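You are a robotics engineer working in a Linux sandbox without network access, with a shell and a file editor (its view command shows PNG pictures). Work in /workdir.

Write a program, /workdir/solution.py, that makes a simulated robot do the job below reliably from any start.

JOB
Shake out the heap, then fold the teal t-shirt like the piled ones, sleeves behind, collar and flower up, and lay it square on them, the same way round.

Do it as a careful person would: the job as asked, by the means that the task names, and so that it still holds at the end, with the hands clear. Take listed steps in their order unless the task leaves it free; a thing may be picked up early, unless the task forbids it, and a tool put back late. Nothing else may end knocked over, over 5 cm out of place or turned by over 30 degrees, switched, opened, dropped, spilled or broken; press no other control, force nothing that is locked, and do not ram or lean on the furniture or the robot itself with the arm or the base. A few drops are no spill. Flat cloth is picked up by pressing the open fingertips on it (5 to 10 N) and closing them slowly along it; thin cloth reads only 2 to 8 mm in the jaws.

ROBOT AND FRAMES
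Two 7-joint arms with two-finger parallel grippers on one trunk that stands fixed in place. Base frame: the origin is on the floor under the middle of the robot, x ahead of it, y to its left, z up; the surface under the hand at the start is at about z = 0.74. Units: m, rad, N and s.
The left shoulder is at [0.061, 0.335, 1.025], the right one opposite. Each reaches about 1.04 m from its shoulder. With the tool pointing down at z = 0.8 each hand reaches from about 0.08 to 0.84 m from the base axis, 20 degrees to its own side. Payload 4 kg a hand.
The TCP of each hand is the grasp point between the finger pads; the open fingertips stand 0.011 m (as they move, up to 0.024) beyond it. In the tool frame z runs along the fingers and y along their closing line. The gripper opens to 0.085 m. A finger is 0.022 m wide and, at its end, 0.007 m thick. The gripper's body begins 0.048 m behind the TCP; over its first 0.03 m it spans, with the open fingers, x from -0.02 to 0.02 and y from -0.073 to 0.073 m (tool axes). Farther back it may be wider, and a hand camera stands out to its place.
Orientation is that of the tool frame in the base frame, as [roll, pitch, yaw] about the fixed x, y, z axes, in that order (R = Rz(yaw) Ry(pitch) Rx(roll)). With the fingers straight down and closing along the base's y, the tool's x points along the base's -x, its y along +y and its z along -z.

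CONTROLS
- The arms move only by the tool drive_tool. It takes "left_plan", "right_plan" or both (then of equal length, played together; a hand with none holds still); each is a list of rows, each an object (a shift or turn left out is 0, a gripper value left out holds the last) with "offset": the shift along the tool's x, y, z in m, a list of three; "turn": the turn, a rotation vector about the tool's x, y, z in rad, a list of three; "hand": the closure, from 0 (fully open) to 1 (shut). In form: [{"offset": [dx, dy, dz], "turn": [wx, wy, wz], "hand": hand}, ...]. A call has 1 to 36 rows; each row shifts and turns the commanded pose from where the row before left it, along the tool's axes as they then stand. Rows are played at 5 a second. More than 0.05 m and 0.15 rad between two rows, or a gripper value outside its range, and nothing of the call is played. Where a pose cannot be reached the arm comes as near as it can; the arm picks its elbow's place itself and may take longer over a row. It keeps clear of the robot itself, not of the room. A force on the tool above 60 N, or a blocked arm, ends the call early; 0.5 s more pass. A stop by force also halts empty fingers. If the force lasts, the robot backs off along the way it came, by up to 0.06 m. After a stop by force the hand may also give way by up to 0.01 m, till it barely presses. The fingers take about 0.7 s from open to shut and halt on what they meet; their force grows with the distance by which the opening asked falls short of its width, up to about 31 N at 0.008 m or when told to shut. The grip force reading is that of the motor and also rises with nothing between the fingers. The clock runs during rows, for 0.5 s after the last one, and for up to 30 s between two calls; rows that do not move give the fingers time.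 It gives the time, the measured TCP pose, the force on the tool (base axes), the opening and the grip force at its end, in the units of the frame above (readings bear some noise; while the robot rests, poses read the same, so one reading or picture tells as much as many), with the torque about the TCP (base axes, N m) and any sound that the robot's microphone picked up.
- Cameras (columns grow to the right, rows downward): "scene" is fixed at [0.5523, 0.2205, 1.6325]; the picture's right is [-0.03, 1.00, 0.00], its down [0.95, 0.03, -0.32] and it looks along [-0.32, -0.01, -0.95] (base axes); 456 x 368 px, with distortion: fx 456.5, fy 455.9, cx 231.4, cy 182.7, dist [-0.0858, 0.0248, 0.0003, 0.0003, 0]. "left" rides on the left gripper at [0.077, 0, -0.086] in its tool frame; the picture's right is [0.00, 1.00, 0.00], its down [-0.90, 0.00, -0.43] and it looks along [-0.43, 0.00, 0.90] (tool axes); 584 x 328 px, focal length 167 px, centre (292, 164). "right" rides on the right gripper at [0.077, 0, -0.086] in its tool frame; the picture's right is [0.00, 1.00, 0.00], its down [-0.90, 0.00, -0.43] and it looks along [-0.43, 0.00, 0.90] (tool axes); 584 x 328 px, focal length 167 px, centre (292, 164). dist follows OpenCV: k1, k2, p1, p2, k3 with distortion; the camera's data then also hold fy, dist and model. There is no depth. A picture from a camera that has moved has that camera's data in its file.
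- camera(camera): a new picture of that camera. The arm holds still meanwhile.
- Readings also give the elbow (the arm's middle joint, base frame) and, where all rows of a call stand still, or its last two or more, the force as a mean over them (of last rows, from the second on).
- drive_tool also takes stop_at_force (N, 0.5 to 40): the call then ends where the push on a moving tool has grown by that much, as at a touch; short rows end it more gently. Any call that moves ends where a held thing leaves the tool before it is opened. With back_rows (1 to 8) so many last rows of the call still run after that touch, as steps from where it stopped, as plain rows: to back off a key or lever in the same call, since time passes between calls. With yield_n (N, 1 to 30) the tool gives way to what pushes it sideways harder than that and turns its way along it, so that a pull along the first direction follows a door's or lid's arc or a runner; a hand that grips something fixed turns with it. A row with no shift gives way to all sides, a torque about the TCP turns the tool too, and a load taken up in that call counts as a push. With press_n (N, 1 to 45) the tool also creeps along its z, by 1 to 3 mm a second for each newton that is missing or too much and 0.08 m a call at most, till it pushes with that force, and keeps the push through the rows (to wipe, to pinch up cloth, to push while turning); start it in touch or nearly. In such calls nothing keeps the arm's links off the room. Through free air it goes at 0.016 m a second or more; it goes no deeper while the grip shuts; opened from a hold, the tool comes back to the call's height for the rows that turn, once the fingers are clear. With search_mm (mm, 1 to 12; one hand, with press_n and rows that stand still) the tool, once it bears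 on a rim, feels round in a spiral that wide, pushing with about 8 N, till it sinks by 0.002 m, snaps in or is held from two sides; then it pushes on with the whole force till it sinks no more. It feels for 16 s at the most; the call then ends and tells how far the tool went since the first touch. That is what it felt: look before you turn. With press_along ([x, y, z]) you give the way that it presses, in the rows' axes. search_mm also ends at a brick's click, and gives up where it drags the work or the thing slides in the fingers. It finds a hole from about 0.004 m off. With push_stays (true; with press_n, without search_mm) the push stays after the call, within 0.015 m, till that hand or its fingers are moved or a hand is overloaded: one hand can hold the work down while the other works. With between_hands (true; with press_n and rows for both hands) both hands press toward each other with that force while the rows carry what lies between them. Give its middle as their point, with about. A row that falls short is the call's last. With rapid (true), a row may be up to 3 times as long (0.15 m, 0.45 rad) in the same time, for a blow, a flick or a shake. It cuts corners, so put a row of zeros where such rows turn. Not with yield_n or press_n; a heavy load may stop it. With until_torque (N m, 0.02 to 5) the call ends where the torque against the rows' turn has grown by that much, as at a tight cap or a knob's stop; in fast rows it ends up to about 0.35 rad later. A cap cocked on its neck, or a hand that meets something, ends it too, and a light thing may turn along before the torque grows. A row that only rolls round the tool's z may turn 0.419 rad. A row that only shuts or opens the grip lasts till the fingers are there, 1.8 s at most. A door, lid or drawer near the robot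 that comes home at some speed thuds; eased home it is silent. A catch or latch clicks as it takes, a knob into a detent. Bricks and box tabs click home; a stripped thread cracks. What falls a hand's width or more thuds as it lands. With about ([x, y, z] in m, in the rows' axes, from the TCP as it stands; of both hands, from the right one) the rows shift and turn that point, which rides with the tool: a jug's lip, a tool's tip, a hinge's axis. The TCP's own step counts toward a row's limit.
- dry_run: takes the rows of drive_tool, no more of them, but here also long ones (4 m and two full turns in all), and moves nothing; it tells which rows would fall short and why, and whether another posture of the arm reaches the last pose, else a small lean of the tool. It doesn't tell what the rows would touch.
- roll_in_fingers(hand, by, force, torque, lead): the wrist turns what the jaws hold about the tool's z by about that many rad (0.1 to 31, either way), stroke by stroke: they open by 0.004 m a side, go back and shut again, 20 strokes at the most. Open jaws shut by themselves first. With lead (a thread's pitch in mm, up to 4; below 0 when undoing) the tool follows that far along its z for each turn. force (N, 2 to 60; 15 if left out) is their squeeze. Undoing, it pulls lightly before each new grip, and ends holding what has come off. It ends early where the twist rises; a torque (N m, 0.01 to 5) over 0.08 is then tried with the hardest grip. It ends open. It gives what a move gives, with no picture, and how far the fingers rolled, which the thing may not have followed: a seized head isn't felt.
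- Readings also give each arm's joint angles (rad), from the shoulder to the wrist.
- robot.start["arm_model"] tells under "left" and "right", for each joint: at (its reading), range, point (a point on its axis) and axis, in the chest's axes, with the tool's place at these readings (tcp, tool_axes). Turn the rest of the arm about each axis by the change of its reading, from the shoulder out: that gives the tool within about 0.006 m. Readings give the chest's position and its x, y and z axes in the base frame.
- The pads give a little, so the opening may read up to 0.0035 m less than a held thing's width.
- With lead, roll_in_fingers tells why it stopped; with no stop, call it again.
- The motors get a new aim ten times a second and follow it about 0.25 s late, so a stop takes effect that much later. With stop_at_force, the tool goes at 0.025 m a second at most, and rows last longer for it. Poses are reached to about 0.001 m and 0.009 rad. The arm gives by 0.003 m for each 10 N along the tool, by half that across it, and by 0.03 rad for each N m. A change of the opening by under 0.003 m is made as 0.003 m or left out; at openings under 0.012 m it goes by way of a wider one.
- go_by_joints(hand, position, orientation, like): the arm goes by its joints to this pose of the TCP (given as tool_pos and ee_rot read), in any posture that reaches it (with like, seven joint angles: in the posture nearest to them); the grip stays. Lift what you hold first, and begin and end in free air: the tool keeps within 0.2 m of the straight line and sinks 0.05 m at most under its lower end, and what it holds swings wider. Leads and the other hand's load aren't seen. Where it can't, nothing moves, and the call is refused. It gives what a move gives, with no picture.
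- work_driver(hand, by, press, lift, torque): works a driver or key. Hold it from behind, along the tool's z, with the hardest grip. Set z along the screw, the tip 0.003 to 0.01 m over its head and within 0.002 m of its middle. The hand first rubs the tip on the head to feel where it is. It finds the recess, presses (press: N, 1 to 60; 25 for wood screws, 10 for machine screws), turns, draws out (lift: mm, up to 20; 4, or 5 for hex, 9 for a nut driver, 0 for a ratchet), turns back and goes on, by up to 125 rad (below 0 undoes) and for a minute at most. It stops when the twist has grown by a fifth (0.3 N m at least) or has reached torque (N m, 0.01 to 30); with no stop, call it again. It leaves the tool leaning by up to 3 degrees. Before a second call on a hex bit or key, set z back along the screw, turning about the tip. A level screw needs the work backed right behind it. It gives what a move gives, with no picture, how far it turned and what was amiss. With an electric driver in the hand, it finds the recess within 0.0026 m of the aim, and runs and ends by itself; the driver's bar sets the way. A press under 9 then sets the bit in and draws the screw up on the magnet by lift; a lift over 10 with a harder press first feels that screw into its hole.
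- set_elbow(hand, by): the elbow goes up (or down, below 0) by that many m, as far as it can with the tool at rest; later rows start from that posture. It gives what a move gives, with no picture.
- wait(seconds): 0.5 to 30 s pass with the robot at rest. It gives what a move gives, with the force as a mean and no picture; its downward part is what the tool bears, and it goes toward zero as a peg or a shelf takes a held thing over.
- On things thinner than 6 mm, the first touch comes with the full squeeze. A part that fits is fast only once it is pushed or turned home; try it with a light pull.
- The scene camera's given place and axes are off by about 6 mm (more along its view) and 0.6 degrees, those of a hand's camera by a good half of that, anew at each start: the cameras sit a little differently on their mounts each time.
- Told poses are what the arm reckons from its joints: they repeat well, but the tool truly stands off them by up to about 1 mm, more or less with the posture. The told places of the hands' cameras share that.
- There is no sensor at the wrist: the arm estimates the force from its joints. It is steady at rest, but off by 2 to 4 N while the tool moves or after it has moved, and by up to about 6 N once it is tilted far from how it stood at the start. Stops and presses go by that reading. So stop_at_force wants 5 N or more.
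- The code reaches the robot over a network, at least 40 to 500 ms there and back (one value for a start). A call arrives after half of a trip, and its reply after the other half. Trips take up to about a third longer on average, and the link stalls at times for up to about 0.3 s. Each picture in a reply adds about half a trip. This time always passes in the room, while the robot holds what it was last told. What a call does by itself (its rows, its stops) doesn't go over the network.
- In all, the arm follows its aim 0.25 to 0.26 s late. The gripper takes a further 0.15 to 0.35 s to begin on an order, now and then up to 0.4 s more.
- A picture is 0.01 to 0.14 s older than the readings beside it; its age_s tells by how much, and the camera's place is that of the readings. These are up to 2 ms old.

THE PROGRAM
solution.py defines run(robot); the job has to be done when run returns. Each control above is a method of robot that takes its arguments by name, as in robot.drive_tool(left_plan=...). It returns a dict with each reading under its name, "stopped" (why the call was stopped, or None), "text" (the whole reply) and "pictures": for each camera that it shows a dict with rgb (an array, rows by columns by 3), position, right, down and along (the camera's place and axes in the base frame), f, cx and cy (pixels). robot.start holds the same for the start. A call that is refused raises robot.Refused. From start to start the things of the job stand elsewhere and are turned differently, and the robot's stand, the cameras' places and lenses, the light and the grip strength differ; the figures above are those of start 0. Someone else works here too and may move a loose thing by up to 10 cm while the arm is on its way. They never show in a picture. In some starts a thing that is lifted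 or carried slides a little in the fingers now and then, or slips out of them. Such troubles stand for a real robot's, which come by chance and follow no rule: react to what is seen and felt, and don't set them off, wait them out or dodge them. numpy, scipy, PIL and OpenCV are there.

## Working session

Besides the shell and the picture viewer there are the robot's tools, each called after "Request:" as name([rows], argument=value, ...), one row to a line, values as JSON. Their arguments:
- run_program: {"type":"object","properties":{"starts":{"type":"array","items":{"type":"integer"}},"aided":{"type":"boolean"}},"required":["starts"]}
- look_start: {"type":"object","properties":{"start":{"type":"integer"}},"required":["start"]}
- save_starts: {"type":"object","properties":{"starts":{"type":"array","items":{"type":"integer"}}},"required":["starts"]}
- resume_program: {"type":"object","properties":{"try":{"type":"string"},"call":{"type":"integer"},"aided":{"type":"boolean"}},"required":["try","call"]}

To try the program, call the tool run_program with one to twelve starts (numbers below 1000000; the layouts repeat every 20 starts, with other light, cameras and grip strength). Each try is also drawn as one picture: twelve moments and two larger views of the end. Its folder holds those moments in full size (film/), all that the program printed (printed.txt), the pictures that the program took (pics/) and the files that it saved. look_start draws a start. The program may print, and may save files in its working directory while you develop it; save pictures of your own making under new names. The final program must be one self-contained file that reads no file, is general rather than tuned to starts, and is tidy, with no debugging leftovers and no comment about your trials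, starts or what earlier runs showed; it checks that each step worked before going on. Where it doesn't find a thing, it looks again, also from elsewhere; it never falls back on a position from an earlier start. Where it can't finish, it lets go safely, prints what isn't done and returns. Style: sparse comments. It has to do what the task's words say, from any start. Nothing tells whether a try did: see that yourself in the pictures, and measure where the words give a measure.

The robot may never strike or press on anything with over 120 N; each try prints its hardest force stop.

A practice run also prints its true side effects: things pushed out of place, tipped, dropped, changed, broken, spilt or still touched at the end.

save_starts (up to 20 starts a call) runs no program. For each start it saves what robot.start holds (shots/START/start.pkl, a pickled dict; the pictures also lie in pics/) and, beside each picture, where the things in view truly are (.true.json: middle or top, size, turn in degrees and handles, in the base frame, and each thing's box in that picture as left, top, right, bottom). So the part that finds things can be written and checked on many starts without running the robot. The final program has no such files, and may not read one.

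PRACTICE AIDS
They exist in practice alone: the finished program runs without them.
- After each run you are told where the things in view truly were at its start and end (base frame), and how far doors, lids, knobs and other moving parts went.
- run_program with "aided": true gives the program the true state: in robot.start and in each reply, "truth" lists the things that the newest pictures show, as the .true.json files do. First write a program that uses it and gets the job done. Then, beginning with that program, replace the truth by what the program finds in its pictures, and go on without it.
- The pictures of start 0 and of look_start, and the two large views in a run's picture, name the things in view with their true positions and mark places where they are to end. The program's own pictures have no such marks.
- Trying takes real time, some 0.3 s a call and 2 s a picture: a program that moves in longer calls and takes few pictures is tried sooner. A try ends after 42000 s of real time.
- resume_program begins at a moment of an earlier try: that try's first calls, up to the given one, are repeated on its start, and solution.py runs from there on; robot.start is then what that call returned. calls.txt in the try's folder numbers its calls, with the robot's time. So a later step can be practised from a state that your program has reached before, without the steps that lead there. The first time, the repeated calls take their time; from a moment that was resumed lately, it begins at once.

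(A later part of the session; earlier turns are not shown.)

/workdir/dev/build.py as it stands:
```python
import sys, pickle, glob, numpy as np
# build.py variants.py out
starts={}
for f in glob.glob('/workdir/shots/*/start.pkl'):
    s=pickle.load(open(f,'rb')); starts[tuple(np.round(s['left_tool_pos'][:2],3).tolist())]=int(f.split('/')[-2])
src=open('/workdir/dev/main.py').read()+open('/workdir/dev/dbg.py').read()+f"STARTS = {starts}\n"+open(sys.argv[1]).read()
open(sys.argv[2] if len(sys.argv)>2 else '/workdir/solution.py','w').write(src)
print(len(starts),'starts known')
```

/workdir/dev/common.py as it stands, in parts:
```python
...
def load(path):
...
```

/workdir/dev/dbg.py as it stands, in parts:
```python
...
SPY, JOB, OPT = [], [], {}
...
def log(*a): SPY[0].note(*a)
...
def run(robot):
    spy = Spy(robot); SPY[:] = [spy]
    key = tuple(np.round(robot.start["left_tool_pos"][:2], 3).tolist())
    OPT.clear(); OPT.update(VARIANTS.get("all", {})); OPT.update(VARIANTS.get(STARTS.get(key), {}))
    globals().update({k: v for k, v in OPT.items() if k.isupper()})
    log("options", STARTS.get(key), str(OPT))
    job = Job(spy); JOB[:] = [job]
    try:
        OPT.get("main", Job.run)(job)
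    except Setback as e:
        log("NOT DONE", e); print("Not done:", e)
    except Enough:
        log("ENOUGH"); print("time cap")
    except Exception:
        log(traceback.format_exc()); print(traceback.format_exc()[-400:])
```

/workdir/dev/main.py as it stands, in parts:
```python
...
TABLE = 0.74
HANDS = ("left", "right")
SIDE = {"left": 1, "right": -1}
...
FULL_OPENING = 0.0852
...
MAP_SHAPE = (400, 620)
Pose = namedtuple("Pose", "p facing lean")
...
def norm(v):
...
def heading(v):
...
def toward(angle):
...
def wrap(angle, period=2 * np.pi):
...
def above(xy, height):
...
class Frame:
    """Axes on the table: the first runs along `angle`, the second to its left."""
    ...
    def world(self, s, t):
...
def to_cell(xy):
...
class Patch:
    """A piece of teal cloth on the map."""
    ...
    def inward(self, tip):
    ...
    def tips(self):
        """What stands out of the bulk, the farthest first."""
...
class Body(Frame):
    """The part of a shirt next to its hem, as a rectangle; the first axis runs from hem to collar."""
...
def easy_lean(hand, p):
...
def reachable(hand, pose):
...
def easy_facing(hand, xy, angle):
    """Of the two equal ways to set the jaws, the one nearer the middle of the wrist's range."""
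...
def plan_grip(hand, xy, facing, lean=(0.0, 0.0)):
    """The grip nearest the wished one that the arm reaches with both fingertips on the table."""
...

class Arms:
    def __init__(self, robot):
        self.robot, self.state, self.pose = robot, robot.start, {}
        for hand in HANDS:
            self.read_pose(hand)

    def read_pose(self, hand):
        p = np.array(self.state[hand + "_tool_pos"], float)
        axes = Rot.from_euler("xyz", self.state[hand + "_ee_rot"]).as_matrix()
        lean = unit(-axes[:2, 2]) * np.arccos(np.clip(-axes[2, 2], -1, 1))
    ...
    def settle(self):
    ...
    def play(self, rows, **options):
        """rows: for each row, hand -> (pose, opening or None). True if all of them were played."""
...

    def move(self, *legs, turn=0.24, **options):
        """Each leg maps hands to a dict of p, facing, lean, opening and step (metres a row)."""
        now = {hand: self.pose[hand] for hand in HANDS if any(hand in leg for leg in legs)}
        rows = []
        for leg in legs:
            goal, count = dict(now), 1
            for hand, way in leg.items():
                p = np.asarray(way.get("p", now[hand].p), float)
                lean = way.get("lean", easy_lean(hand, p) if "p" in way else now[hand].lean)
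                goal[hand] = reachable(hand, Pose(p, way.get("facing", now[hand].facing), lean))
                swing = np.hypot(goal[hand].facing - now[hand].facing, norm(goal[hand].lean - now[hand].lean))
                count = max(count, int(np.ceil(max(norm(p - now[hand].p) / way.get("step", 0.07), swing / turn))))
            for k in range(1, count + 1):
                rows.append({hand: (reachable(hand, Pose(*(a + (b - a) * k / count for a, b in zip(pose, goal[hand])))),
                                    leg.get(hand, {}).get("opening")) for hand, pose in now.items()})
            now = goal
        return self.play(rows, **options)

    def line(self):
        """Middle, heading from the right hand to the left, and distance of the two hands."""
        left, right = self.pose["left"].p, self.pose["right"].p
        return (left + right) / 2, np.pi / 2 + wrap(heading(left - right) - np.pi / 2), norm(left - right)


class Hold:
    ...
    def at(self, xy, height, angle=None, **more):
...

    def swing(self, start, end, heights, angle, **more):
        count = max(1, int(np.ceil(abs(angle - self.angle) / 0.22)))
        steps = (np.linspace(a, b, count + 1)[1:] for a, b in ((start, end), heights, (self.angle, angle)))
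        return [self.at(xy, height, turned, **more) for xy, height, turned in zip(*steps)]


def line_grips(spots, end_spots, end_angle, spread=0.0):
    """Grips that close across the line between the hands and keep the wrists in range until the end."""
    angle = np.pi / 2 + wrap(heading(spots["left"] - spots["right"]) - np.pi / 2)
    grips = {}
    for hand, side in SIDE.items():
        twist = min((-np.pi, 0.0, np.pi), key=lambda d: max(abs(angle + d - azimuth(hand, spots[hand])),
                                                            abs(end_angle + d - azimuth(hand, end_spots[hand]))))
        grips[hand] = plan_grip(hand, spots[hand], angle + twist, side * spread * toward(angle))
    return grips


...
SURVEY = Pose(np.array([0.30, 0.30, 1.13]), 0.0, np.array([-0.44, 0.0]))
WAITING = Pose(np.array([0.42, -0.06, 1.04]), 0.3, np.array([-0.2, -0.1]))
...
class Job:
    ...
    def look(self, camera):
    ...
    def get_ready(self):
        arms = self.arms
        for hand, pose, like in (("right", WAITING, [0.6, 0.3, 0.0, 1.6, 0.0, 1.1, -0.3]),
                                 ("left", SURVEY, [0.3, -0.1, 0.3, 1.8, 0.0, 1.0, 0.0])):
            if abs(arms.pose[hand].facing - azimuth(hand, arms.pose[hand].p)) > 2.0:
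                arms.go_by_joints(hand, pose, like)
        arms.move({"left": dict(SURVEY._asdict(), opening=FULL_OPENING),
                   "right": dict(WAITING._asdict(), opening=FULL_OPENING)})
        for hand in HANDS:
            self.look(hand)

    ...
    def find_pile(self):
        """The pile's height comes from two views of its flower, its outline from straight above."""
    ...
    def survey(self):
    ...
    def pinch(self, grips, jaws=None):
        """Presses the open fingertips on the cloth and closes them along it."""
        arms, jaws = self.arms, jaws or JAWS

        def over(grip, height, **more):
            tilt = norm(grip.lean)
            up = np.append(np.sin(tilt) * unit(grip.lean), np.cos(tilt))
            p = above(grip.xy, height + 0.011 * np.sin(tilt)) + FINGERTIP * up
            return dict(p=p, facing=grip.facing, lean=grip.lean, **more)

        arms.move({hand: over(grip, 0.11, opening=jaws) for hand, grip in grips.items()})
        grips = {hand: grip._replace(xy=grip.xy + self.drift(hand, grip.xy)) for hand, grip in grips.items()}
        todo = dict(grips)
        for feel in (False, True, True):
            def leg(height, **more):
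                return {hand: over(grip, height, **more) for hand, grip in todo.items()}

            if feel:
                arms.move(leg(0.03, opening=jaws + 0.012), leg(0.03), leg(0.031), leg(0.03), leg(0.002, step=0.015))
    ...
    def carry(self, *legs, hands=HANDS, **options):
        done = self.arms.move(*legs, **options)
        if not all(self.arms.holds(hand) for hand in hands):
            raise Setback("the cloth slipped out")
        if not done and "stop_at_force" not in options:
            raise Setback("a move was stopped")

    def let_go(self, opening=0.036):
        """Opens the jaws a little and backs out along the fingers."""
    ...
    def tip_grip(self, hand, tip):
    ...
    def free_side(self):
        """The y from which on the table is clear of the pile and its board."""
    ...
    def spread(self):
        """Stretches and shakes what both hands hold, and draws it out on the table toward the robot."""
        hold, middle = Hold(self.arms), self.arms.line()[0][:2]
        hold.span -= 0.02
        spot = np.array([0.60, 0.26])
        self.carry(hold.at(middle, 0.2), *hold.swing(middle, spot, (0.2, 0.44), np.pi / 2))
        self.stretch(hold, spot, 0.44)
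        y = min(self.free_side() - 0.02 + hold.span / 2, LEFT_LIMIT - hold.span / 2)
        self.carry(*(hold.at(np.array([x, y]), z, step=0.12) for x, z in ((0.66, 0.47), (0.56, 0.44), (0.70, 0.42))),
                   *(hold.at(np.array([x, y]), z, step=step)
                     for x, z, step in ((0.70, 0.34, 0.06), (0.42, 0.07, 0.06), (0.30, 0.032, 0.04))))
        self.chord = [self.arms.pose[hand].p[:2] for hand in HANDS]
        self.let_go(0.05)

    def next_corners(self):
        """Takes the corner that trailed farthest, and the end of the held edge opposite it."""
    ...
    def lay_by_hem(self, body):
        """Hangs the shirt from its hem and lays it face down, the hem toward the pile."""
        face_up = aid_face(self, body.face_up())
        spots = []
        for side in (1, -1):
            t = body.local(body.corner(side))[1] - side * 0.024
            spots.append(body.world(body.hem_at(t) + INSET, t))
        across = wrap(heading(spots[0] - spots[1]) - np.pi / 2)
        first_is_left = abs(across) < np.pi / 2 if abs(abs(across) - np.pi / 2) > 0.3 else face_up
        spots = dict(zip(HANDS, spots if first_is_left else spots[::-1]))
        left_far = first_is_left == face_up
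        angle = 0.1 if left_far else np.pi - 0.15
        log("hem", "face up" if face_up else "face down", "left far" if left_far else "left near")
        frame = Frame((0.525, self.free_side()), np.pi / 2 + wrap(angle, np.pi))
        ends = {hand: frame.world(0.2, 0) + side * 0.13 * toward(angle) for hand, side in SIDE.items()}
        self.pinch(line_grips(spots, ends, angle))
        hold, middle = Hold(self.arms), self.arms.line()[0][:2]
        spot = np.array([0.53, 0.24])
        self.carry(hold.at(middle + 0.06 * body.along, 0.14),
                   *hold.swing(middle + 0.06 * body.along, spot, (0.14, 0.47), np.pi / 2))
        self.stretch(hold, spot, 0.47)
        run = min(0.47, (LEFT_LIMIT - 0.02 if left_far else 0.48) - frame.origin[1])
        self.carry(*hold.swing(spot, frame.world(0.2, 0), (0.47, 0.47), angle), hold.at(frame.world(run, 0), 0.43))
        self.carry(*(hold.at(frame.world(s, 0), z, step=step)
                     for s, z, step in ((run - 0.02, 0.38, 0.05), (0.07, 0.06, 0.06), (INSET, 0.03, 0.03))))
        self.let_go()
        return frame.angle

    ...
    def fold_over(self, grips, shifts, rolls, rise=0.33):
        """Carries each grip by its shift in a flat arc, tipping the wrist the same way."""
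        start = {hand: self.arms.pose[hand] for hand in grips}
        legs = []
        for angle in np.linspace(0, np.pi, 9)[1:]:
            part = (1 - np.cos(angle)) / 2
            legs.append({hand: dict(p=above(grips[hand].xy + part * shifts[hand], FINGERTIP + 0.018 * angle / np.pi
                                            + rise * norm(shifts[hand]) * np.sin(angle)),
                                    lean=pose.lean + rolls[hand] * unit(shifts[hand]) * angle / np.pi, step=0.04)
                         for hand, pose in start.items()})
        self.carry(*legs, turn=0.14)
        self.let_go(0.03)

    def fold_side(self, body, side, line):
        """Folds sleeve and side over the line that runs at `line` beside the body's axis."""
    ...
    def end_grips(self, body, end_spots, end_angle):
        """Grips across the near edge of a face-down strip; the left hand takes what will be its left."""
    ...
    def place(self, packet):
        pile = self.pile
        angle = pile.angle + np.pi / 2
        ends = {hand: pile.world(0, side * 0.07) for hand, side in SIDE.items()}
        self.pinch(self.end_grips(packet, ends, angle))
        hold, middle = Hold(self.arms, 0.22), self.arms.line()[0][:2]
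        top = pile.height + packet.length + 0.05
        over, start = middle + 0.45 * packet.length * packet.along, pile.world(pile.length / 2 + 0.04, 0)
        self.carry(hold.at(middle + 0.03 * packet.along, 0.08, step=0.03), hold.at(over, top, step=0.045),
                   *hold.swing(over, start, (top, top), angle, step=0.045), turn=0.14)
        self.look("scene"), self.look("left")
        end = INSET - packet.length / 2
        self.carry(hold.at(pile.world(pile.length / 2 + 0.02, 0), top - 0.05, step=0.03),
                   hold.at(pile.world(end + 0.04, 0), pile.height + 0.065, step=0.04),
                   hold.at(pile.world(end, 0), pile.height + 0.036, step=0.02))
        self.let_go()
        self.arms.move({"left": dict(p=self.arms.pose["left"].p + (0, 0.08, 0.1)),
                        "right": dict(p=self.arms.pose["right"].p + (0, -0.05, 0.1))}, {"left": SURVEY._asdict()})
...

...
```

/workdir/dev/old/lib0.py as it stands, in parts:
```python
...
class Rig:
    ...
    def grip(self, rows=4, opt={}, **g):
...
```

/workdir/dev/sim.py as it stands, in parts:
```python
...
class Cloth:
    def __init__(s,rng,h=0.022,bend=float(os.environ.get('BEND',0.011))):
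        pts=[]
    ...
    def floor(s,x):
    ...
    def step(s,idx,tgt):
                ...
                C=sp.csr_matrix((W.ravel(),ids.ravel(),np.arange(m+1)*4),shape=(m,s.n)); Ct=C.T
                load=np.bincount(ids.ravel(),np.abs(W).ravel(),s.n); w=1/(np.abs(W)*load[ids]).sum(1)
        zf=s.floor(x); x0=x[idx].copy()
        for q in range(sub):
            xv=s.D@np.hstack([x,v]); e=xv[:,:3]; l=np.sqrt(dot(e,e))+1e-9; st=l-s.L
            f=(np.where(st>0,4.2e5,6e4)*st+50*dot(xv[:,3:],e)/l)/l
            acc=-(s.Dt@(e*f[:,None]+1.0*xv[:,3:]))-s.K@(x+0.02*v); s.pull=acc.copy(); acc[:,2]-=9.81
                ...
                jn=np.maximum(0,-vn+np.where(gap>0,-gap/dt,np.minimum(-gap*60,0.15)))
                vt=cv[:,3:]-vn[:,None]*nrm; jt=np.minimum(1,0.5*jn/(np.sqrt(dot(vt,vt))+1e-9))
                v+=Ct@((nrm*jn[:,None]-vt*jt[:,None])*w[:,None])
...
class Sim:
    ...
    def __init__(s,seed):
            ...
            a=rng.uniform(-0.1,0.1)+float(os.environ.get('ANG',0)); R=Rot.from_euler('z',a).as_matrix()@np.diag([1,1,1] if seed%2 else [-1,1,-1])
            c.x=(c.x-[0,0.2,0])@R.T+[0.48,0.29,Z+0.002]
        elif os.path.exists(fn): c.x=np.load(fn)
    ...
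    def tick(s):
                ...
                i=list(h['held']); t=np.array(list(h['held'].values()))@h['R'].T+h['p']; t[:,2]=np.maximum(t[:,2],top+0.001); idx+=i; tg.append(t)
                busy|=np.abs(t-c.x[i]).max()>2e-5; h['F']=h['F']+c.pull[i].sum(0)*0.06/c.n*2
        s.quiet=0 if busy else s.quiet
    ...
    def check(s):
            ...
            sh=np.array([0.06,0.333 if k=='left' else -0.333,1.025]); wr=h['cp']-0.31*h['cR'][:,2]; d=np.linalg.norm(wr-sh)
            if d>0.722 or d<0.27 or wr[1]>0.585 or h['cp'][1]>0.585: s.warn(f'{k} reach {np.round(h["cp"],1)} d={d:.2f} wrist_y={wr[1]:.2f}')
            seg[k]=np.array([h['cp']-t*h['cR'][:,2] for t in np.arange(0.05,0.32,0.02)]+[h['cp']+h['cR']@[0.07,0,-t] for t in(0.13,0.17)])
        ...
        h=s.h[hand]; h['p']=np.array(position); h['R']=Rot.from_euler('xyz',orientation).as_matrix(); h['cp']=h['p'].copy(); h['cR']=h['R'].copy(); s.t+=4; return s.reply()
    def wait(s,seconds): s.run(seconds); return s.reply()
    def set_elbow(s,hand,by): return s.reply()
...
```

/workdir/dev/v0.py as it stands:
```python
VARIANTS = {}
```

```bash
cd /workdir/dev && python3 - <<'EOF'
s=open('sim.py').read()
s=s.replace("load=np.bincount(ids.ravel(),np.abs(W).ravel(),s.n); w=1/(np.abs(W)*load[ids]).sum(1)",
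"load=np.bincount(ids.ravel(),np.abs(W).ravel(),s.n); w=1/(np.abs(W)*load[ids]).sum(1)\n                hh=(x[:,2]-s.floor(x))[s.pi[k]]; cap=9.81*dt*np.interp(hh,[0.02,0.06],[14,1.5])/w/np.maximum(1,load[s.pi[k]]*0.5)")
s=s.replace("vt=cv[:,3:]-vn[:,None]*nrm; jt=np.minimum(1,0.5*jn","jn=np.minimum(jn,cap); vt=cv[:,3:]-vn[:,None]*nrm; jt=np.minimum(1,0.4*jn")
s=s.replace("os.environ.get('BEND',0.011)","os.environ.get('BEND',0.017)")
s=s.replace("np.where(st>0,4.2e5,6e4)","np.where(st>0,3.6e5,1.5e5)")
s=s.replace("if d>0.722 or d<0.27 or","if d>0.722 or d<0.245 or")
s=s.replace("def wait(s,seconds)","def set_flat(s): pass\n    def wait(s,seconds)")
open('sim.py','w').write(s)
b=open('build.py').read().replace("s['left_tool_pos'][:2],3)","s['left_tool_pos']+s['right_tool_pos'],3)"); open('build.py','w').write(b)
d=open('dbg.py').read().replace('robot.start["left_tool_pos"][:2], 3)','list(robot.start["left_tool_pos"]) + list(robot.start["right_tool_pos"]), 3)'); open('dbg.py','w').write(d)
EOF
rm -rf heaps; python3 build.py v0.py /tmp/sol.py; (SOL=/tmp/sol.py timeout 560 python3 sim.py 1 > /tmp/s1.txt 2>&1 &); SOL=/tmp/sol.py timeout 560 python3 sim.py 2 > /tmp/s2.txt 2>&1; sleep 5; cat /tmp/s1.txt /tmp/s2.txt; grep '^#' /tmp/sim/start1/log.txt /tmp/sim/start2/log.txt -h | cut -c1-200
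```

```text
20 starts known
  WARN t=116.3 hands near 0.12
  WARN t=116.5 hands near 0.10
  WARN t=118.2 hands near 0.09
  WARN t=121.6 hands near 0.11
  WARN t=127.9 right reach [0.7 0.5 1.2] d=0.74 wrist_y=0.22
  WARN t=128.9 right reach [0.7 0.4 1.1] d=0.73 wrist_y=0.21
  WARN t=139.5 hands near 0.07
Not done: the shirt could not be laid flat
seed 1 t=258 awake=152 real=74 edges(mm) near 164 far -127 right -210 left 423 top 1 neck [-0.044  0.284]
  WARN t=155.7 hands near 0.12
  WARN t=155.9 hands near 0.09
  WARN t=156.1 hands near 0.10
  WARN t=247.2 right reach [0.8 0.5 1.2] d=0.75 wrist_y=0.22
  WARN t=248.2 right reach [0.8 0.4 1.1] d=0.74 wrist_y=0.21
  WARN t=248.4 right reach [0.8 0.4 1.1] d=0.73 wrist_y=0.20
Not done: the shirt could not be laid flat
seed 2 t=254 awake=149 real=74 edges(mm) near -62 far 160 right -357 left 512 top -8 neck [0.07  0.592]
# options 1 {}
# pile [0.436, -0.144] -15.57 0.221 0.176 0.049
# drift left [-0.002, -0.004] 0.037
# drift right [-0.002, -0.002] 0.04
# stretched 0.296 0.403
# body 0.858 0.261 0.265 142.5 [0.45, 0.158] True
# drift left [0.002, -0.0] 0.014
# drift right [-0.004, 0.002] 0.015
# stretched 0.22 0.317
# body 0.971 0.245 0.304 185.0 [0.582, 0.202] False
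# drift left [-0.002, 0.002] 0.029
# drift right [-0.0, -0.004] 0.011
# stretched 0.308 0.465
# body 0.851 0.345 0.324 217.5 [0.484, 0.388] True
# drift left [-0.0, -0.002] 0.02
# drift right [-0.004, 0.002] 0.004
# stretched 0.333 0.432
# body 0.91 0.297 0.248 180.0 [0.516, 0.322] True
# hem face up left near
# drift left [-0.0, -0.002] 0.017
# drift right [-0.008, -0.0] 0.02
# stretched 0.233 0.301
# body 0.866 0.264 0.334 90.406 [0.588, 0.064] False
# hem face down left far
# drift left [-0.0, 0.002] 0.039
# drift right [-0.004, -0.0] 0.021
# stretched 0.163 0.21
# body 0.907 0.276 0.32 94.73 [0.512, 0.072] False
# hem face down left far
# drift left [-0.002, -0.0] 0.041
# drift right [-0.006, 0.002] 0.021
# stretched 0.179 0.217
# body 0.887 0.313 0.325 99.23 [0.55, 0.062] False
# hem face down left far
# drift left [-0.004, 0.002] 0.048
# drift right [-0.008, 0.004] 0.033
# stretched 0.194 0.234
# body 0.858 0.333 0.323 111.23 [0.558, 0.077] False
# drift left [-0.0, -0.0] 0.021
# drift right [0.002, 0.004] 0.01
# stretched 0.316 0.429
# body 0.713 0.366 0.151 180.5 [0.43, 0.292] True
# drift left [0.002, -0.0] 0.014
# drift right [-0.006, -0.0] 0.021
# stretched 0.241 0.39
# NOT DONE the shirt could not be laid flat
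# options 2 {}
# pile [0.419, -0.261] 2.11 0.218 0.174 0.051
# drift left [-0.004, -0.01] 0.04
# setback the shirt's far end was not found
# drift left [0.004, -0.002] 0.02
# drift right [-0.0, 0.002] 0.02
# stretched 0.367 0.488
# body 0.874 0.36 0.218 197.5 [0.458, 0.318] True
# drift left [-0.0, -0.0] 0.021
# drift right [-0.002, -0.002] 0.015
# stretched 0.307 0.381
# body 0.764 0.184 0.24 168.5 [0.506, 0.083] True
# drift left [-0.0, -0.002] 0.02
# drift right [-0.006, -0.002] 0.057
# stretched 0.329 0.421
# body 0.782 0.248 0.236 141.0 [0.416, 0.114] True
# drift left [-0.002, -0.004] 0.019
# drift right [-0.002, -0.002] 0.016
# stretched 0.243 0.358
# body 0.981 0.298 0.307 177.0 [0.573, 0.215] False
# hem face down left far
# drift left [0.002, -0.0] 0.008
# drift right [-0.0, -0.002] 0.017
# stretched 0.251 0.342
# body 0.875 0.283 0.388 89.73 [0.529, 0.01] False
# hem face down left far
# drift left [-0.006, -0.004] 0.031
# drift right [-0.004, -0.0] 0.026
# stretched 0.215 0.276
# body 0.913 0.238 0.355 112.23 [0.553, 0.016] False
# drift left [0.004, -0.006] 0.028
# drift right [-0.0, 0.002] 0.013
# stretched 0.427 0.565
# body 0.846 0.347 0.33 146.0 [0.488, 0.196] True
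# drift left [0.004, -0.0] 0.026
# drift right [-0.006, -0.0] 0.018
# stretched 0.336 0.446
# body 0.929 0.283 0.273 194.0 [0.528, 0.206] True
# hem face up left near
# drift left [0.002, -0.004] 0.018
# drift right [-0.002, -0.006] 0.016
# stretched 0.237 0.328
# NOT DONE the shirt could not be laid flat
```

```bash
cd /workdir; cat > dev/sv.sh <<'EOF'
#!/bin/bash
# sv.sh dir out [pattern] [cols] [res]: top views of the pictures whose log line matches
d=$1; pat=${3:-survey}
files=$(grep -E "camera" $d/log.txt | grep -E "\[.*($pat).*\]" | awk -v d=$d '{for(i=1;i<=NF;i++) if($i=="camera") printf "%s/c%03d_%s.png\n", d, $1, $(i+1)}')
BOX=${BOX:-"(0.2,0.82,-0.06,0.64)"} python3 /workdir/dev/om.py $2 ${4:-5} ${5:-0.0025} $files
EOF
chmod +x dev/sv.sh; dev/sv.sh /tmp/sim/start2 /tmp/a.png 'survey|shake_out$'
```

```text
(no output)
```

View /tmp/a.png

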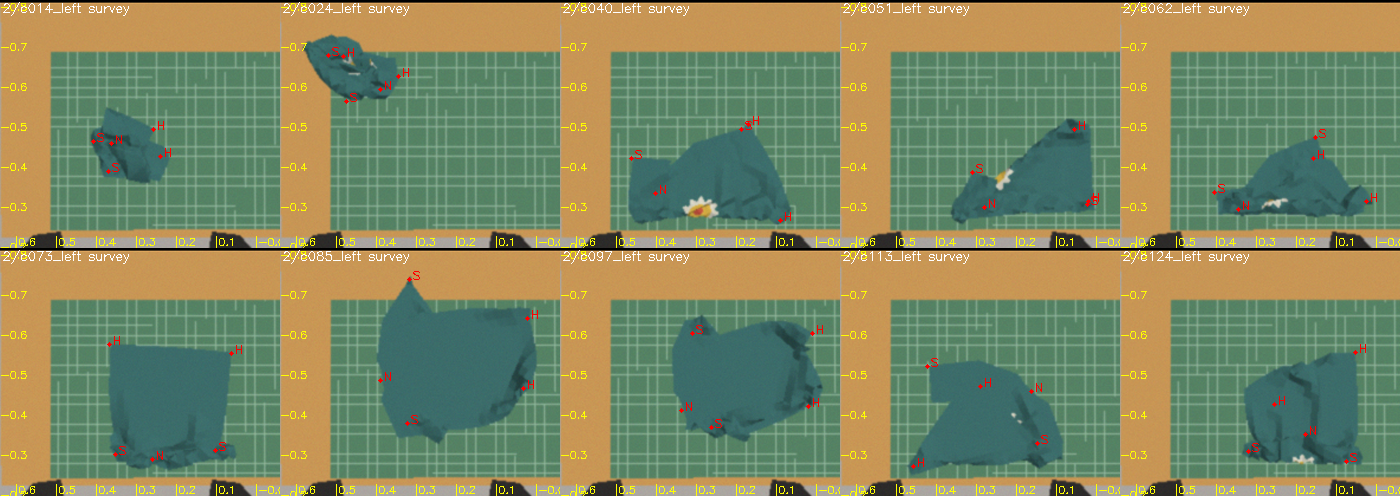

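```bash
cd /workdir/dev && sed -i 's|c.pull\[i\].sum(0)\*0.06/c.n\*2|c.pull[i].sum(0)*0.06/c.n*7|' sim.py && sed -i 's|+\[0.48,0.29,Z+0.002\]|+[0.525,0.30,Z+0.002]|' sim.py && echo 'VARIANTS = {"all": {"expected": np.pi/2}}' > v1.py && python3 build.py v1.py /tmp/sol.py; (INIT=flat SOL=/tmp/sol.py timeout 560 python3 sim.py 1 > /tmp/s1.txt 2>&1 &); INIT=flat SOL=/tmp/sol.py timeout 560 python3 sim.py 2 > /tmp/s2.txt 2>&1; sleep 25; cat /tmp/s1.txt /tmp/s2.txt; grep '^#' /tmp/sim/start1/log.txt /tmp/sim/start2/log.txt -h | cut -c1-200;  BOX="(0.2,0.82,-0.36,0.64)" ./sv.sh /tmp/sim/start2 /tmp/a.png 'survey|place' 4 0.003
```

```text
20 starts known
  WARN t=18.4 hands near 0.11
  WARN t=18.6 hands near 0.10
  WARN t=18.8 hands near 0.09
  WARN t=19.0 hands near 0.08
  WARN t=23.7 hands near 0.07
  WARN t=25.1 hands near 0.12
  WARN t=37.9 hands near 0.06
seed 1 t=126 awake=54 real=28 edges(mm) near 4 far -35 right 30 left 46 top 41 neck [ 0.046 -0.032]
  WARN t=46.7 hands near 0.10
  WARN t=46.9 hands near 0.07
  WARN t=49.0 hands near 0.11
  WARN t=53.6 hands near 0.12
seed 2 t=84 awake=29 real=20 edges(mm) near -23 far -35 right 14 left -10 top 43 neck [ 0.058 -0.015]
# options 1 {'expected': 1.5707963267948966}
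# pile [0.436, -0.144] -15.114 0.218 0.173 0.049
# body 0.993 0.3 0.395 88.0 [0.519, 0.102] True
# hem face up left far
# drift left [0.002, -0.004] 0.015
# drift right [-0.006, -0.002] 0.017
# stretched 0.235 0.255
# body 0.96 0.295 0.356 97.23 [0.532, 0.075] False
# hem face down left far
# drift left [-0.004, 0.002] 0.112
# drift right [-0.004, 0.002] 0.032
# stretched 0.224 0.238
# body 0.89 0.294 0.383 78.73 [0.491, 0.03] False
# side -1 {left: [0.329, -0.151], right: [0.028, -0.114]} {left: [-0.135, 0.027], right: [-0.064, 0.013]}
# drift left [0.006, 0.002] 0.017
# drift right [-0.0, 0.002] 0.028
# after side 0.928 0.226 0.346 90.73 [0.491, 0.053]
# side 1 {left: [0.242, 0.179], right: [0.022, 0.089]} {left: [0.194, 0.002], right: [0.014, 0.0]}
# drift left [-0.002, -0.004] 0.023
# drift right [-0.004, -0.0] 0.015
# after side 0.918 0.19 0.357 83.23 [0.49, 0.047]
# drift left [0.002, -0.006] 0.067
# drift right [-0.006, 0.002] 0.025
# after hem 0.93 0.192 0.188 86.73 [0.498, 0.207]
# drift left [-0.002, -0.002] 0.047
# drift right [-0.008, 0.002] 0.013
# options 2 {'expected': 1.5707963267948966}
# pile [0.42, -0.261] 2.019 0.216 0.173 0.051
# body 1.001 0.3 0.395 89.5 [0.528, 0.101] False
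# side -1 {left: [0.288, -0.205], right: [0.024, -0.134]} {left: [-0.246, 0.002], right: [-0.104, 0.001]}
# drift left [0.006, 0.002] 0.011
# drift right [-0.0, -0.002] 0.008
# after side 0.985 0.225 0.39 91.0 [0.506, 0.1]
# side 1 {left: [0.286, 0.175], right: [0.021, 0.096]} {left: [0.229, 0.004], right: [0.072, 0.001]}
# drift left [-0.002, 0.002] 0.015
# drift right [-0.002, -0.0] 0.007
# after side 0.965 0.146 0.387 90.5 [0.533, 0.102]
# drift left [0.002, -0.0] 0.023
# drift right [-0.006, -0.002] 0.021
# after hem 0.944 0.155 0.177 93.0 [0.536, 0.3]
# drift left [-0.002, -0.002] 0.026
# drift right [-0.002, -0.002] 0.027
```

View /tmp/a.png

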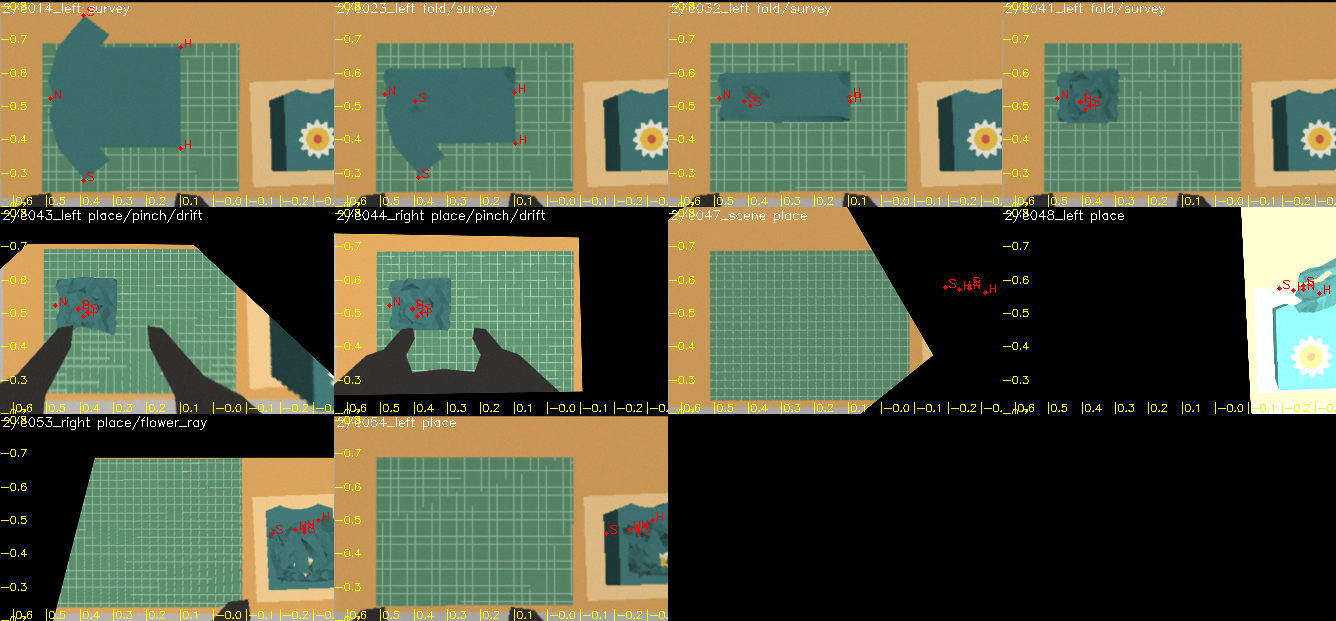

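```bash
cd /workdir/dev && python3 - <<'EOF'
s=open('main.py').read()
old=s[s.index('    def move(self, *legs'):s.index('    def line(self):')]
new='''    def move(self, *legs, turn=0.24, paired=False, **options):
        """Each leg maps hands to a dict of p, facing, lean, opening and step (metres a row).

        Paired hands swing round their common middle, so their distance changes evenly.
        """
        now = {hand: self.pose[hand] for hand in HANDS if any(hand in leg for leg in legs)}
        rows = []
        for leg in legs:
            goal = dict(now)
            for hand, way in leg.items():
                p = np.asarray(way.get("p", now[hand].p), float)
                lean = way.get("lean", easy_lean(hand, p) if "p" in way else now[hand].lean)
                goal[hand] = reachable(hand, Pose(p, way.get("facing", now[hand].facing), lean))
            step = min(way.get("step", 0.07) for way in leg.values())
            for count in range(1, 200):
                path = [between(now, goal, k / count, paired) for k in range(count + 1)]
                if all(norm(b[hand].p - a[hand].p) <= step + 1e-6 and
                       np.hypot(b[hand].facing - a[hand].facing, norm(b[hand].lean - a[hand].lean)) <= turn
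                       for a, b in zip(path, path[1:]) for hand in now):
                    break
            rows += [{hand: (pose, leg.get(hand, {}).get("opening")) for hand, pose in poses.items()}
                     for poses in path[1:]]
            now = goal
        return self.play(rows, **options)

'''
s=s.replace(old,new)
s=s.replace('''class Arms:
''','''def line_angle(left, right):
    """Heading from the right hand to the left, which never points to the right."""
    return np.pi / 2 + wrap(heading(left - right) - np.pi / 2)


def between(start, end, part, paired):
    if part == 0:
        return start
    poses = {hand: Pose(*(a + (b - a) * part for a, b in zip(start[hand], end[hand]))) for hand in start}
    if paired and len(poses) == 2:
        ends = [(line_angle(at["left"].p, at["right"].p), norm((at["left"].p - at["right"].p)[:2])) for at in (start, end)]
        angle, span = (a + (b - a) * part for a, b in zip(*ends))
        middle = (poses["left"].p + poses["right"].p)[:2] / 2
        for hand, side in SIDE.items():
            poses[hand].p[:2] = middle + side * span / 2 * toward(angle)
    return {hand: reachable(hand, pose) for hand, pose in poses.items()}


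class Arms:
''')
s=s.replace("return (left + right) / 2, np.pi / 2 + wrap(heading(left - right) - np.pi / 2), norm(left - right)","return (left + right)[:2] / 2, line_angle(left, right), norm(left - right)")
s=s.replace("self.arms.line()[0][:2]","self.arms.line()[0]")
s=s.replace('''angle = np.pi / 2 + wrap(heading(spots["left"] - spots["right"]) - np.pi / 2)''','''angle = line_angle(spots["left"], spots["right"])''')
old=s[s.index('    def swing(self'):s.index('\ndef line_grips')]
s=s.replace('\n'+old,'\n')
s=s.replace('''                         "right": dict(WAITING._asdict(), opening=FULL_OPENING)})
        arms.settle()''','''                         "right": dict(WAITING._asdict(), opening=FULL_OPENING)}, paired=True)
        arms.settle()''')
s=s.replace("arms.move({hand: over(grip, 0.11, opening=jaws) for hand, grip in grips.items()})","arms.move({hand: over(grip, 0.11, opening=jaws) for hand, grip in grips.items()}, paired=True)")
s=s.replace("done = self.arms.move(*legs, **options)",'done = self.arms.move(*legs, **{"paired": hands == HANDS, **options})')
s=s.replace("self.carry(*legs, turn=0.14)","self.carry(*legs, turn=0.14, paired=False)")
s=s.replace("*hold.swing(middle, spot, (0.2, 0.44), np.pi / 2))","hold.at(spot, 0.44, np.pi / 2))")
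s=s.replace('''self.carry(hold.at(middle + 0.06 * body.along, 0.14),
                   *hold.swing(middle + 0.06 * body.along, spot, (0.14, 0.47), np.pi / 2))''','''self.carry(hold.at(middle + 0.06 * body.along, 0.14), hold.at(spot, 0.47, np.pi / 2))''')
s=s.replace("*hold.swing(spot, frame.world(0.2, 0), (0.47, 0.47), angle), ","hold.at(frame.world(0.2, 0), 0.47, angle), ")
s=s.replace("*hold.swing(over, start, (top, top), angle, step=0.045)","hold.at(start, top, angle, step=0.045)")
s=s.replace("angle = 0.1 if left_far else np.pi - 0.15","angle = 0.1 if left_far else np.pi")
s=s.replace("if left_far else 0.48)","if left_far else 0.46)")
open('main.py','w').write(s)
EOF
cat > v_arm.py <<'EOF'
def poly_patch(points, origin, angle):
    f = Frame(origin, angle); m = np.zeros(MAP_SHAPE, np.uint8)
    cv2.fillPoly(m, [np.array([to_cell(f.world(s, t))[::-1] for t, s in points], np.int32)], 1)
    return Patch(m > 0)
def mirror(h): return h + [(-x, y) for x, y in h[::-1]]
FLAT = [(0.152,0),(0.152,0.245),(0.19,0.215),(0.248,0.29),(0.152,0.372),(0.05,0.40)]
def arm_test(job):
    job.get_ready(); job.find_pile(); job.survey(); arms = job.arms
    tip = job.patch.tips()[0]; inward = job.patch.inward(tip)
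    kind = OPT["kind"]
    if kind == "tip": grip = job.tip_grip("left", tip)
    else: grip = plan_grip("left", tip + OPT["inset"] * inward, easy_facing("left", tip, heading(inward) + np.pi / 2))
    job.pinch({"left": grip}, OPT["jaws"]); job.look("left")
    arms.move({"left": dict(p=above(grip.xy, 0.12))}, {"left": dict(p=above((0.97, 0.40), 0.25), facing=0.0)}); job.look("left")
    arms.move({"left": dict(p=above((1.02, 0.40), 0.12))})
    job.let_go(0.08); job.survey(); log("cloth from x", job.patch.xy[:, 0].min())
    job.pile.height += 0.0
    arms.holds = lambda hand: True
    job.drift = lambda hand, xy: np.zeros(2)
    def stretch(hold, xy, height): hold.span += 0.01
    job.stretch = stretch
    def state(points, origin, angle):
        rise = {hand: dict(p=np.append(pose.p[:2], max(pose.p[2], TABLE + 0.14)), lean=pose.lean) for hand, pose in arms.pose.items()}
        arms.move(rise, {"left": dict(SURVEY._asdict(), opening=FULL_OPENING), "right": dict(WAITING._asdict(), opening=FULL_OPENING)}, paired=True)
        arms.settle()
        job.patch = poly_patch(points, origin, angle)
        return Body(job.patch, [angle])
    up = OPT["up"]; Body.face_up = lambda self: up
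    for step in OPT["steps"]:
        log("STEP", step)
        if step == "corners":
            job.chord = [np.array([0.3, 0.53]), np.array([0.3, 0.06])]; d = 1 if up else -1
            state([(0.25, 0), (d * 0.15, 0.28), (-0.25, 0)], (0.29, 0.295), 0.0); job.next_corners()
        if step == "hem":
            job.lay_by_hem(state(mirror([(0.152, 0), (0.152, 0.25), (0.24, 0.29)]), (0.57, 0.29), np.pi))
        if step == "again":
            job.lay_by_hem(state(mirror(FLAT), (0.525, job.free_side()), np.pi / 2 + 0.1))
        if step == "fold":
            o, a = (0.525, job.free_side()), np.pi / 2 + (0 if up else 0.1)
            for side in (-1, 1): job.fold_side(state(mirror(FLAT), o, a), side, side * 0.09)
            body = state(mirror([(0.09, 0), (0.09, 0.39)]), o, a)
            grips = job.pinch(job.end_grips(body, None, body.angle - np.pi / 2))
            job.fold_over(grips, {h: 0.30 * body.along for h in HANDS}, {h: 0.0 for h in HANDS})
            job.place(state(mirror([(0.09, 0.17), (0.09, 0.39)]), o, a))
VARIANTS = {"all": dict(main=arm_test, kind="tip", jaws=0.056, up=False, steps=["hem", "fold"]),
    0: dict(steps=["corners", "hem", "again"]), 1: dict(up=True, steps=["corners", "hem", "again"], jaws=0.04),
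    2: dict(kind="edge", inset=0.02, jaws=0.046), 3: dict(kind="edge", inset=0.026, jaws=0.046, up=True),
    5: dict(kind="edge", inset=0.014, jaws=0.046, steps=["fold"]), 7: dict(kind="edge", inset=0.018, jaws=0.034, up=True, steps=["again", "fold"])}
EOF
python3 build.py v_arm.py; cd /workdir; (timeout 560 python3 dev/sim.py 0 1 2 > /tmp/s1.txt 2>&1 &); timeout 560 python3 dev/sim.py 3 5 7 > /tmp/s2.txt 2>&1; sleep 12; cat /tmp/s1.txt /tmp/s2.txt; grep -E '^#|STOP' /tmp/sim/start7/log.txt -h | cut -c1-200
```

```text
20 starts known
Not done: the shirt was not found
seed 0 t=35 awake=7 real=8 edges(mm) near -234 far 286 right -760 left 807 top -11 neck [0.158 0.729]
Not done: the shirt was not found
seed 1 t=34 awake=7 real=6 edges(mm) near -325 far 336 right -637 left 646 top 28 neck [0.239 0.62 ]
Not done: the shirt was not found
seed 2 t=34 awake=7 real=6 edges(mm) near -653 far 600 right -670 left 614 top 18 neck [0.574 0.627]
Not done: the shirt was not found
seed 3 t=34 awake=7 real=9 edges(mm) near -709 far 615 right -635 left 595 top 52 neck [0.659 0.675]
Not done: the shirt was not found
seed 5 t=34 awake=7 real=8 edges(mm) near -527 far 466 right -625 left 587 top 22 neck [0.437 0.577]
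Not done: the shirt was not found
seed 7 t=33 awake=7 real=9 edges(mm) near -571 far 553 right -538 left 537 top 19 neck [0.551 0.512]
# options 7 {'main': <function arm_test at 0x7f2a9e9df380>, 'kind': 'edge', 'jaws': 0.034, 'up': True, 'steps': ['again', 'fold'], 'inset': 0.018}
# pile [0.444, -0.155] 0.997 0.218 0.175 0.049
# drift left [-0.0, -0.002] 0.027
# NOT DONE the shirt was not found
```

```bash
cd /workdir/dev && python3 - <<'EOF'
s=open('v_arm.py').read()
s=s.replace('''{"left": dict(p=above((0.97, 0.40), 0.25), facing=0.0)}); job.look("left")''','''{"left": dict(p=above((0.94, 0.40), 0.42), facing=0.0)})''')
s=s.replace('''arms.move({"left": dict(p=above((1.02, 0.40), 0.12))})''','''arms.move({"left": dict(p=above((0.98, 0.42), 0.12))})''')
s=s.replace('''job.let_go(0.08); job.survey(); log("cloth from x", job.patch.xy[:, 0].min())''','''job.let_go(0.08); arms.move({"left": dict(p=above((0.75, 0.40), 0.25))}); job.look("left")''')
s=s.replace("job.pile.height += 0.0","job.pile.height += 0.01")
open('v_arm.py','w').write(s)
EOF
python3 build.py v_arm.py; cd /workdir; (timeout 560 python3 dev/sim.py 0 1 2 > /tmp/s1.txt 2>&1 &); timeout 560 python3 dev/sim.py 3 5 7 > /tmp/s2.txt 2>&1; sleep 8; cat /tmp/s1.txt /tmp/s2.txt; grep -E '^#|STOP' /tmp/sim/start7/log.txt -h | cut -c1-200
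```

```text
20 starts known
seed 0 t=88 awake=7 real=6 edges(mm) near -379 far 299 right -775 left 785 top 22 neck [0.324 0.749]
  WARN t=51.7 hands near 0.12
  WARN t=53.1 hands near 0.11
  WARN t=61.9 hands near 0.10
  WARN t=72.1 hands near 0.09
seed 1 t=88 awake=7 real=7 edges(mm) near -392 far 334 right -680 left 647 top 5 neck [0.333 0.657]
  WARN t=68.4 hands near 0.12
  WARN t=72.9 hands near 0.11
seed 2 t=117 awake=8 real=7 edges(mm) near -640 far 561 right -655 left 621 top 13 neck [0.568 0.64 ]
  WARN t=72.7 hands near 0.12
seed 3 t=117 awake=7 real=7 edges(mm) near -655 far 562 right -707 left 645 top 61 neck [0.616 0.662]
  WARN t=48.7 hands near 0.12
  WARN t=52.8 hands near 0.11
  WARN t=53.2 hands near 0.10
  WARN t=53.8 hands near 0.09
seed 5 t=97 awake=7 real=7 edges(mm) near -492 far 415 right -667 left 628 top 11 neck [0.49  0.636]
  WARN t=35.6 hands near 0.12
  WARN t=35.8 hands near 0.10
  WARN t=39.9 hands near 0.09
seed 7 t=119 awake=7 real=7 edges(mm) near -601 far 501 right -548 left 552 top 3 neck [0.548 0.535]
# options 7 {'main': <function arm_test at 0x7faa22f5c180>, 'kind': 'edge', 'jaws': 0.034, 'up': True, 'steps': ['again', 'fold'], 'inset': 0.018}
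# pile [0.444, -0.155] 0.956 0.218 0.176 0.049
# drift left [-0.0, -0.002] 0.02
# STEP again
# hem face up left far
# STEP fold
# side -1 {left: [0.293, -0.22], right: [0.024, -0.138]} {left: [-0.27, 0.002], right: [-0.105, 0.001]}
# side 1 {left: [0.289, 0.223], right: [0.022, 0.136]} {left: [0.276, -0.002], right: [0.103, -0.001]}
```

Request:
run_program(starts=[0,1,2], aided=true)

```text
start 0: the program ran to its end; ended at 68 s after 28 calls; force stops 1, the hardest at 84 N; side effects: none; picture: runs/006_start0/film.png
truly, at the start (base frame, m): teal t-shirt middle [0.435, 0.339, 0.775], its own corners (two of the hem, then the upper outer ends) [[0.442, 0.383, 0.741], [0.462, 0.333, 0.742], [0.445, 0.223, 0.741], [0.377, 0.379, 0.741]], the middle of its top edge [0.434, 0.309, 0.797], 18% lying open; folded teal t-shirt middle [0.442, -0.136, 0.78], turned -109.0 degrees; folded teal t-shirt middle [0.436, -0.142, 0.759], turned -111.0 degrees; pile board middle [0.439, -0.14, 0.744], turned -110.0 degrees
truly, at the end (base frame, m): teal t-shirt middle [0.979, 0.46, 0.769], its own corners (two of the hem, then the upper outer ends) [[0.996, 0.409, 0.741], [0.915, 0.464, 0.742], [1.027, 0.547, 0.799], [0.979, 0.463, 0.741]], the middle of its top edge [1.01, 0.511, 0.747], 19% lying open; folded teal t-shirt middle [0.442, -0.136, 0.78], turned -109.0 degrees; folded teal t-shirt middle [0.436, -0.142, 0.759], turned -111.0 degrees; pile board middle [0.439, -0.14, 0.744], turned -110.0 degrees
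truly, parts that move: stock room door turns from 0 (shut) to 100 (open) degrees: 92 at the start, 92 to 92 on the way, 92 at the end
Not done: a move was stopped

start 1: the program ran to its end; ended at 129 s after 46 calls; force stops 1, the hardest at 82 N; side effects: none; picture: runs/006_start1/film.png
truly, at the start (base frame, m): teal t-shirt middle [0.435, 0.313, 0.775], its own corners (two of the hem, then the upper outer ends) [[0.428, 0.269, 0.741], [0.408, 0.319, 0.742], [0.426, 0.428, 0.741], [0.493, 0.273, 0.741]], the middle of its top edge [0.436, 0.342, 0.797], 18% lying open; folded teal t-shirt middle [0.42, -0.247, 0.78], turned -99.0 degrees; folded teal t-shirt middle [0.417, -0.26, 0.759], turned -102.0 degrees; pile board middle [0.418, -0.252, 0.744], turned -101.0 degrees
truly, at the end (base frame, m): teal t-shirt middle [0.956, 0.427, 0.774], its own corners (two of the hem, then the upper outer ends) [[0.957, 0.486, 0.741], [1.003, 0.362, 0.742], [1.013, 0.465, 0.75], [0.869, 0.407, 0.741]], the middle of its top edge [0.982, 0.47, 0.776], 17% lying open; folded teal t-shirt middle [0.42, -0.247, 0.78], turned -99.0 degrees; folded teal t-shirt middle [0.417, -0.26, 0.759], turned -102.0 degrees; pile board middle [0.418, -0.252, 0.744], turned -101.0 degrees
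truly, parts that move: stock room door turns from 0 (shut) to 100 (open) degrees: 92 at the start, 92 to 92 on the way, 92 at the end; stock room door lever turns from 0 (shut) to 40 (open) degrees: -0 at the start, -0 to -0 on the way, -0 at the end

start 2: the program ran to its end; ended at 107 s after 42 calls; force stops 1, the hardest at 95 N; side effects: none; picture: runs/006_start2/film.png
truly, at the start (base frame, m): teal t-shirt middle [0.435, 0.313, 0.775], its own corners (two of the hem, then the upper outer ends) [[0.428, 0.269, 0.741], [0.408, 0.319, 0.742], [0.426, 0.428, 0.741], [0.493, 0.273, 0.741]], the middle of its top edge [0.436, 0.342, 0.797], 18% lying open; folded teal t-shirt middle [0.445, -0.301, 0.78], turned -86.0 degrees
truly, at the end (base frame, m): teal t-shirt middle [0.959, 0.439, 0.772], its own corners (two of the hem, then the upper outer ends) [[0.918, 0.421, 0.741], [1.024, 0.355, 0.742], [1.018, 0.506, 0.752], [0.898, 0.428, 0.745]], the middle of its top edge [1.001, 0.463, 0.775], 18% lying open; folded teal t-shirt middle [0.445, -0.301, 0.78], turned -86.0 degrees; pile board middle [0.444, -0.306, 0.744], turned -87.0 degrees; folded teal t-shirt middle [0.447, -0.307, 0.759], turned -88.0 degrees
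truly, parts that move: stock room door turns from 0 (shut) to 100 (open) degrees: 92 at the start, 92 to 92 on the way, 92 at the end; stock room door lever turns from 0 (shut) to 40 (open) degrees: -0 at the start, -0 to -0 on the way, -0 at the end
Not done: a move was stopped
```

Request:
run_program(starts=[3,5,7], aided=true)

```text
start 3: the program ran to its end; ended at 194 s after 62 calls; force stops 1, the hardest at 94 N; side effects: none; picture: runs/007_start3/film.png
truly, at the start (base frame, m): teal t-shirt middle [0.438, 0.335, 0.772], its own corners (two of the hem, then the upper outer ends) [[0.359, 0.331, 0.741], [0.431, 0.34, 0.741], [0.487, 0.237, 0.741], [0.383, 0.412, 0.741]], the middle of its top edge [0.522, 0.313, 0.745], 20% lying open; folded teal t-shirt middle [0.42, -0.251, 0.78], turned -93.0 degrees; folded teal t-shirt middle [0.418, -0.263, 0.759], turned -96.0 degrees; pile board middle [0.418, -0.256, 0.744], turned -95.0 degrees
truly, at the end (base frame, m): folded teal t-shirt middle [0.42, -0.251, 0.78], turned -93.0 degrees; folded teal t-shirt middle [0.418, -0.263, 0.759], turned -96.0 degrees; pile board middle [0.418, -0.256, 0.744], turned -95.0 degrees
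truly, parts that move: stock room door turns from 0 (shut) to 100 (open) degrees: 92 at the start, 92 to 92 on the way, 92 at the end; stock room door lever turns from 0 (shut) to 40 (open) degrees: -0 at the start, -0 to -0 on the way, -0 at the end

start 5: the program ran to its end; ended at 156 s after 54 calls; force stops 1, the hardest at 60 N; side effects: none; picture: runs/007_start5/film.png
truly, at the start (base frame, m): teal t-shirt middle [0.438, 0.335, 0.772], its own corners (two of the hem, then the upper outer ends) [[0.359, 0.331, 0.741], [0.431, 0.34, 0.741], [0.487, 0.237, 0.741], [0.383, 0.412, 0.741]], the middle of its top edge [0.522, 0.313, 0.745], 20% lying open; folded teal t-shirt middle [0.461, -0.135, 0.78], turned -102.0 degrees; folded teal t-shirt middle [0.458, -0.146, 0.759], turned -105.0 degrees; pile board middle [0.459, -0.14, 0.744], turned -104.0 degrees
truly, at the end (base frame, m): folded teal t-shirt middle [0.461, -0.135, 0.78], turned -102.0 degrees; folded teal t-shirt middle [0.458, -0.146, 0.759], turned -105.0 degrees; pile board middle [0.459, -0.14, 0.744], turned -104.0 degrees
truly, parts that move: stock room door turns from 0 (shut) to 100 (open) degrees: 92 at the start, 92 to 92 on the way, 92 at the end; stock room door lever turns from 0 (shut) to 40 (open) degrees: -0 at the start, -0 to -0 on the way, -0 at the end

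start 7: the program ran to its end; ended at 65 s after 28 calls; force stops 1, the hardest at 78 N; side effects: none; picture: runs/007_start7/film.png
truly, at the start (base frame, m): teal t-shirt middle [0.432, 0.317, 0.772], its own corners (two of the hem, then the upper outer ends) [[0.511, 0.321, 0.741], [0.439, 0.312, 0.741], [0.383, 0.415, 0.741], [0.487, 0.24, 0.741]], the middle of its top edge [0.348, 0.339, 0.745], 20% lying open; folded teal t-shirt middle [0.422, -0.227, 0.78], turned -88.0 degrees; folded teal t-shirt middle [0.422, -0.235, 0.759], turned -91.0 degrees; pile board middle [0.421, -0.232, 0.744], turned -89.0 degrees
truly, at the end (base frame, m): teal t-shirt middle [0.968, 0.408, 0.837], its own corners (two of the hem, then the upper outer ends) [[0.862, 0.382, 0.742], [0.953, 0.367, 0.778], [0.982, 0.433, 1.041], [1.001, 0.475, 0.741]], the middle of its top edge [0.955, 0.357, 0.836], 15% lying open
truly, parts that move: stock room door turns from 0 (shut) to 100 (open) degrees: 92 at the start, 92 to 92 on the way, 92 at the end; stock room door lever turns from 0 (shut) to 40 (open) degrees: -0 at the start, -0 to -0 on the way, -0 at the end
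Not done: a move was stopped
```

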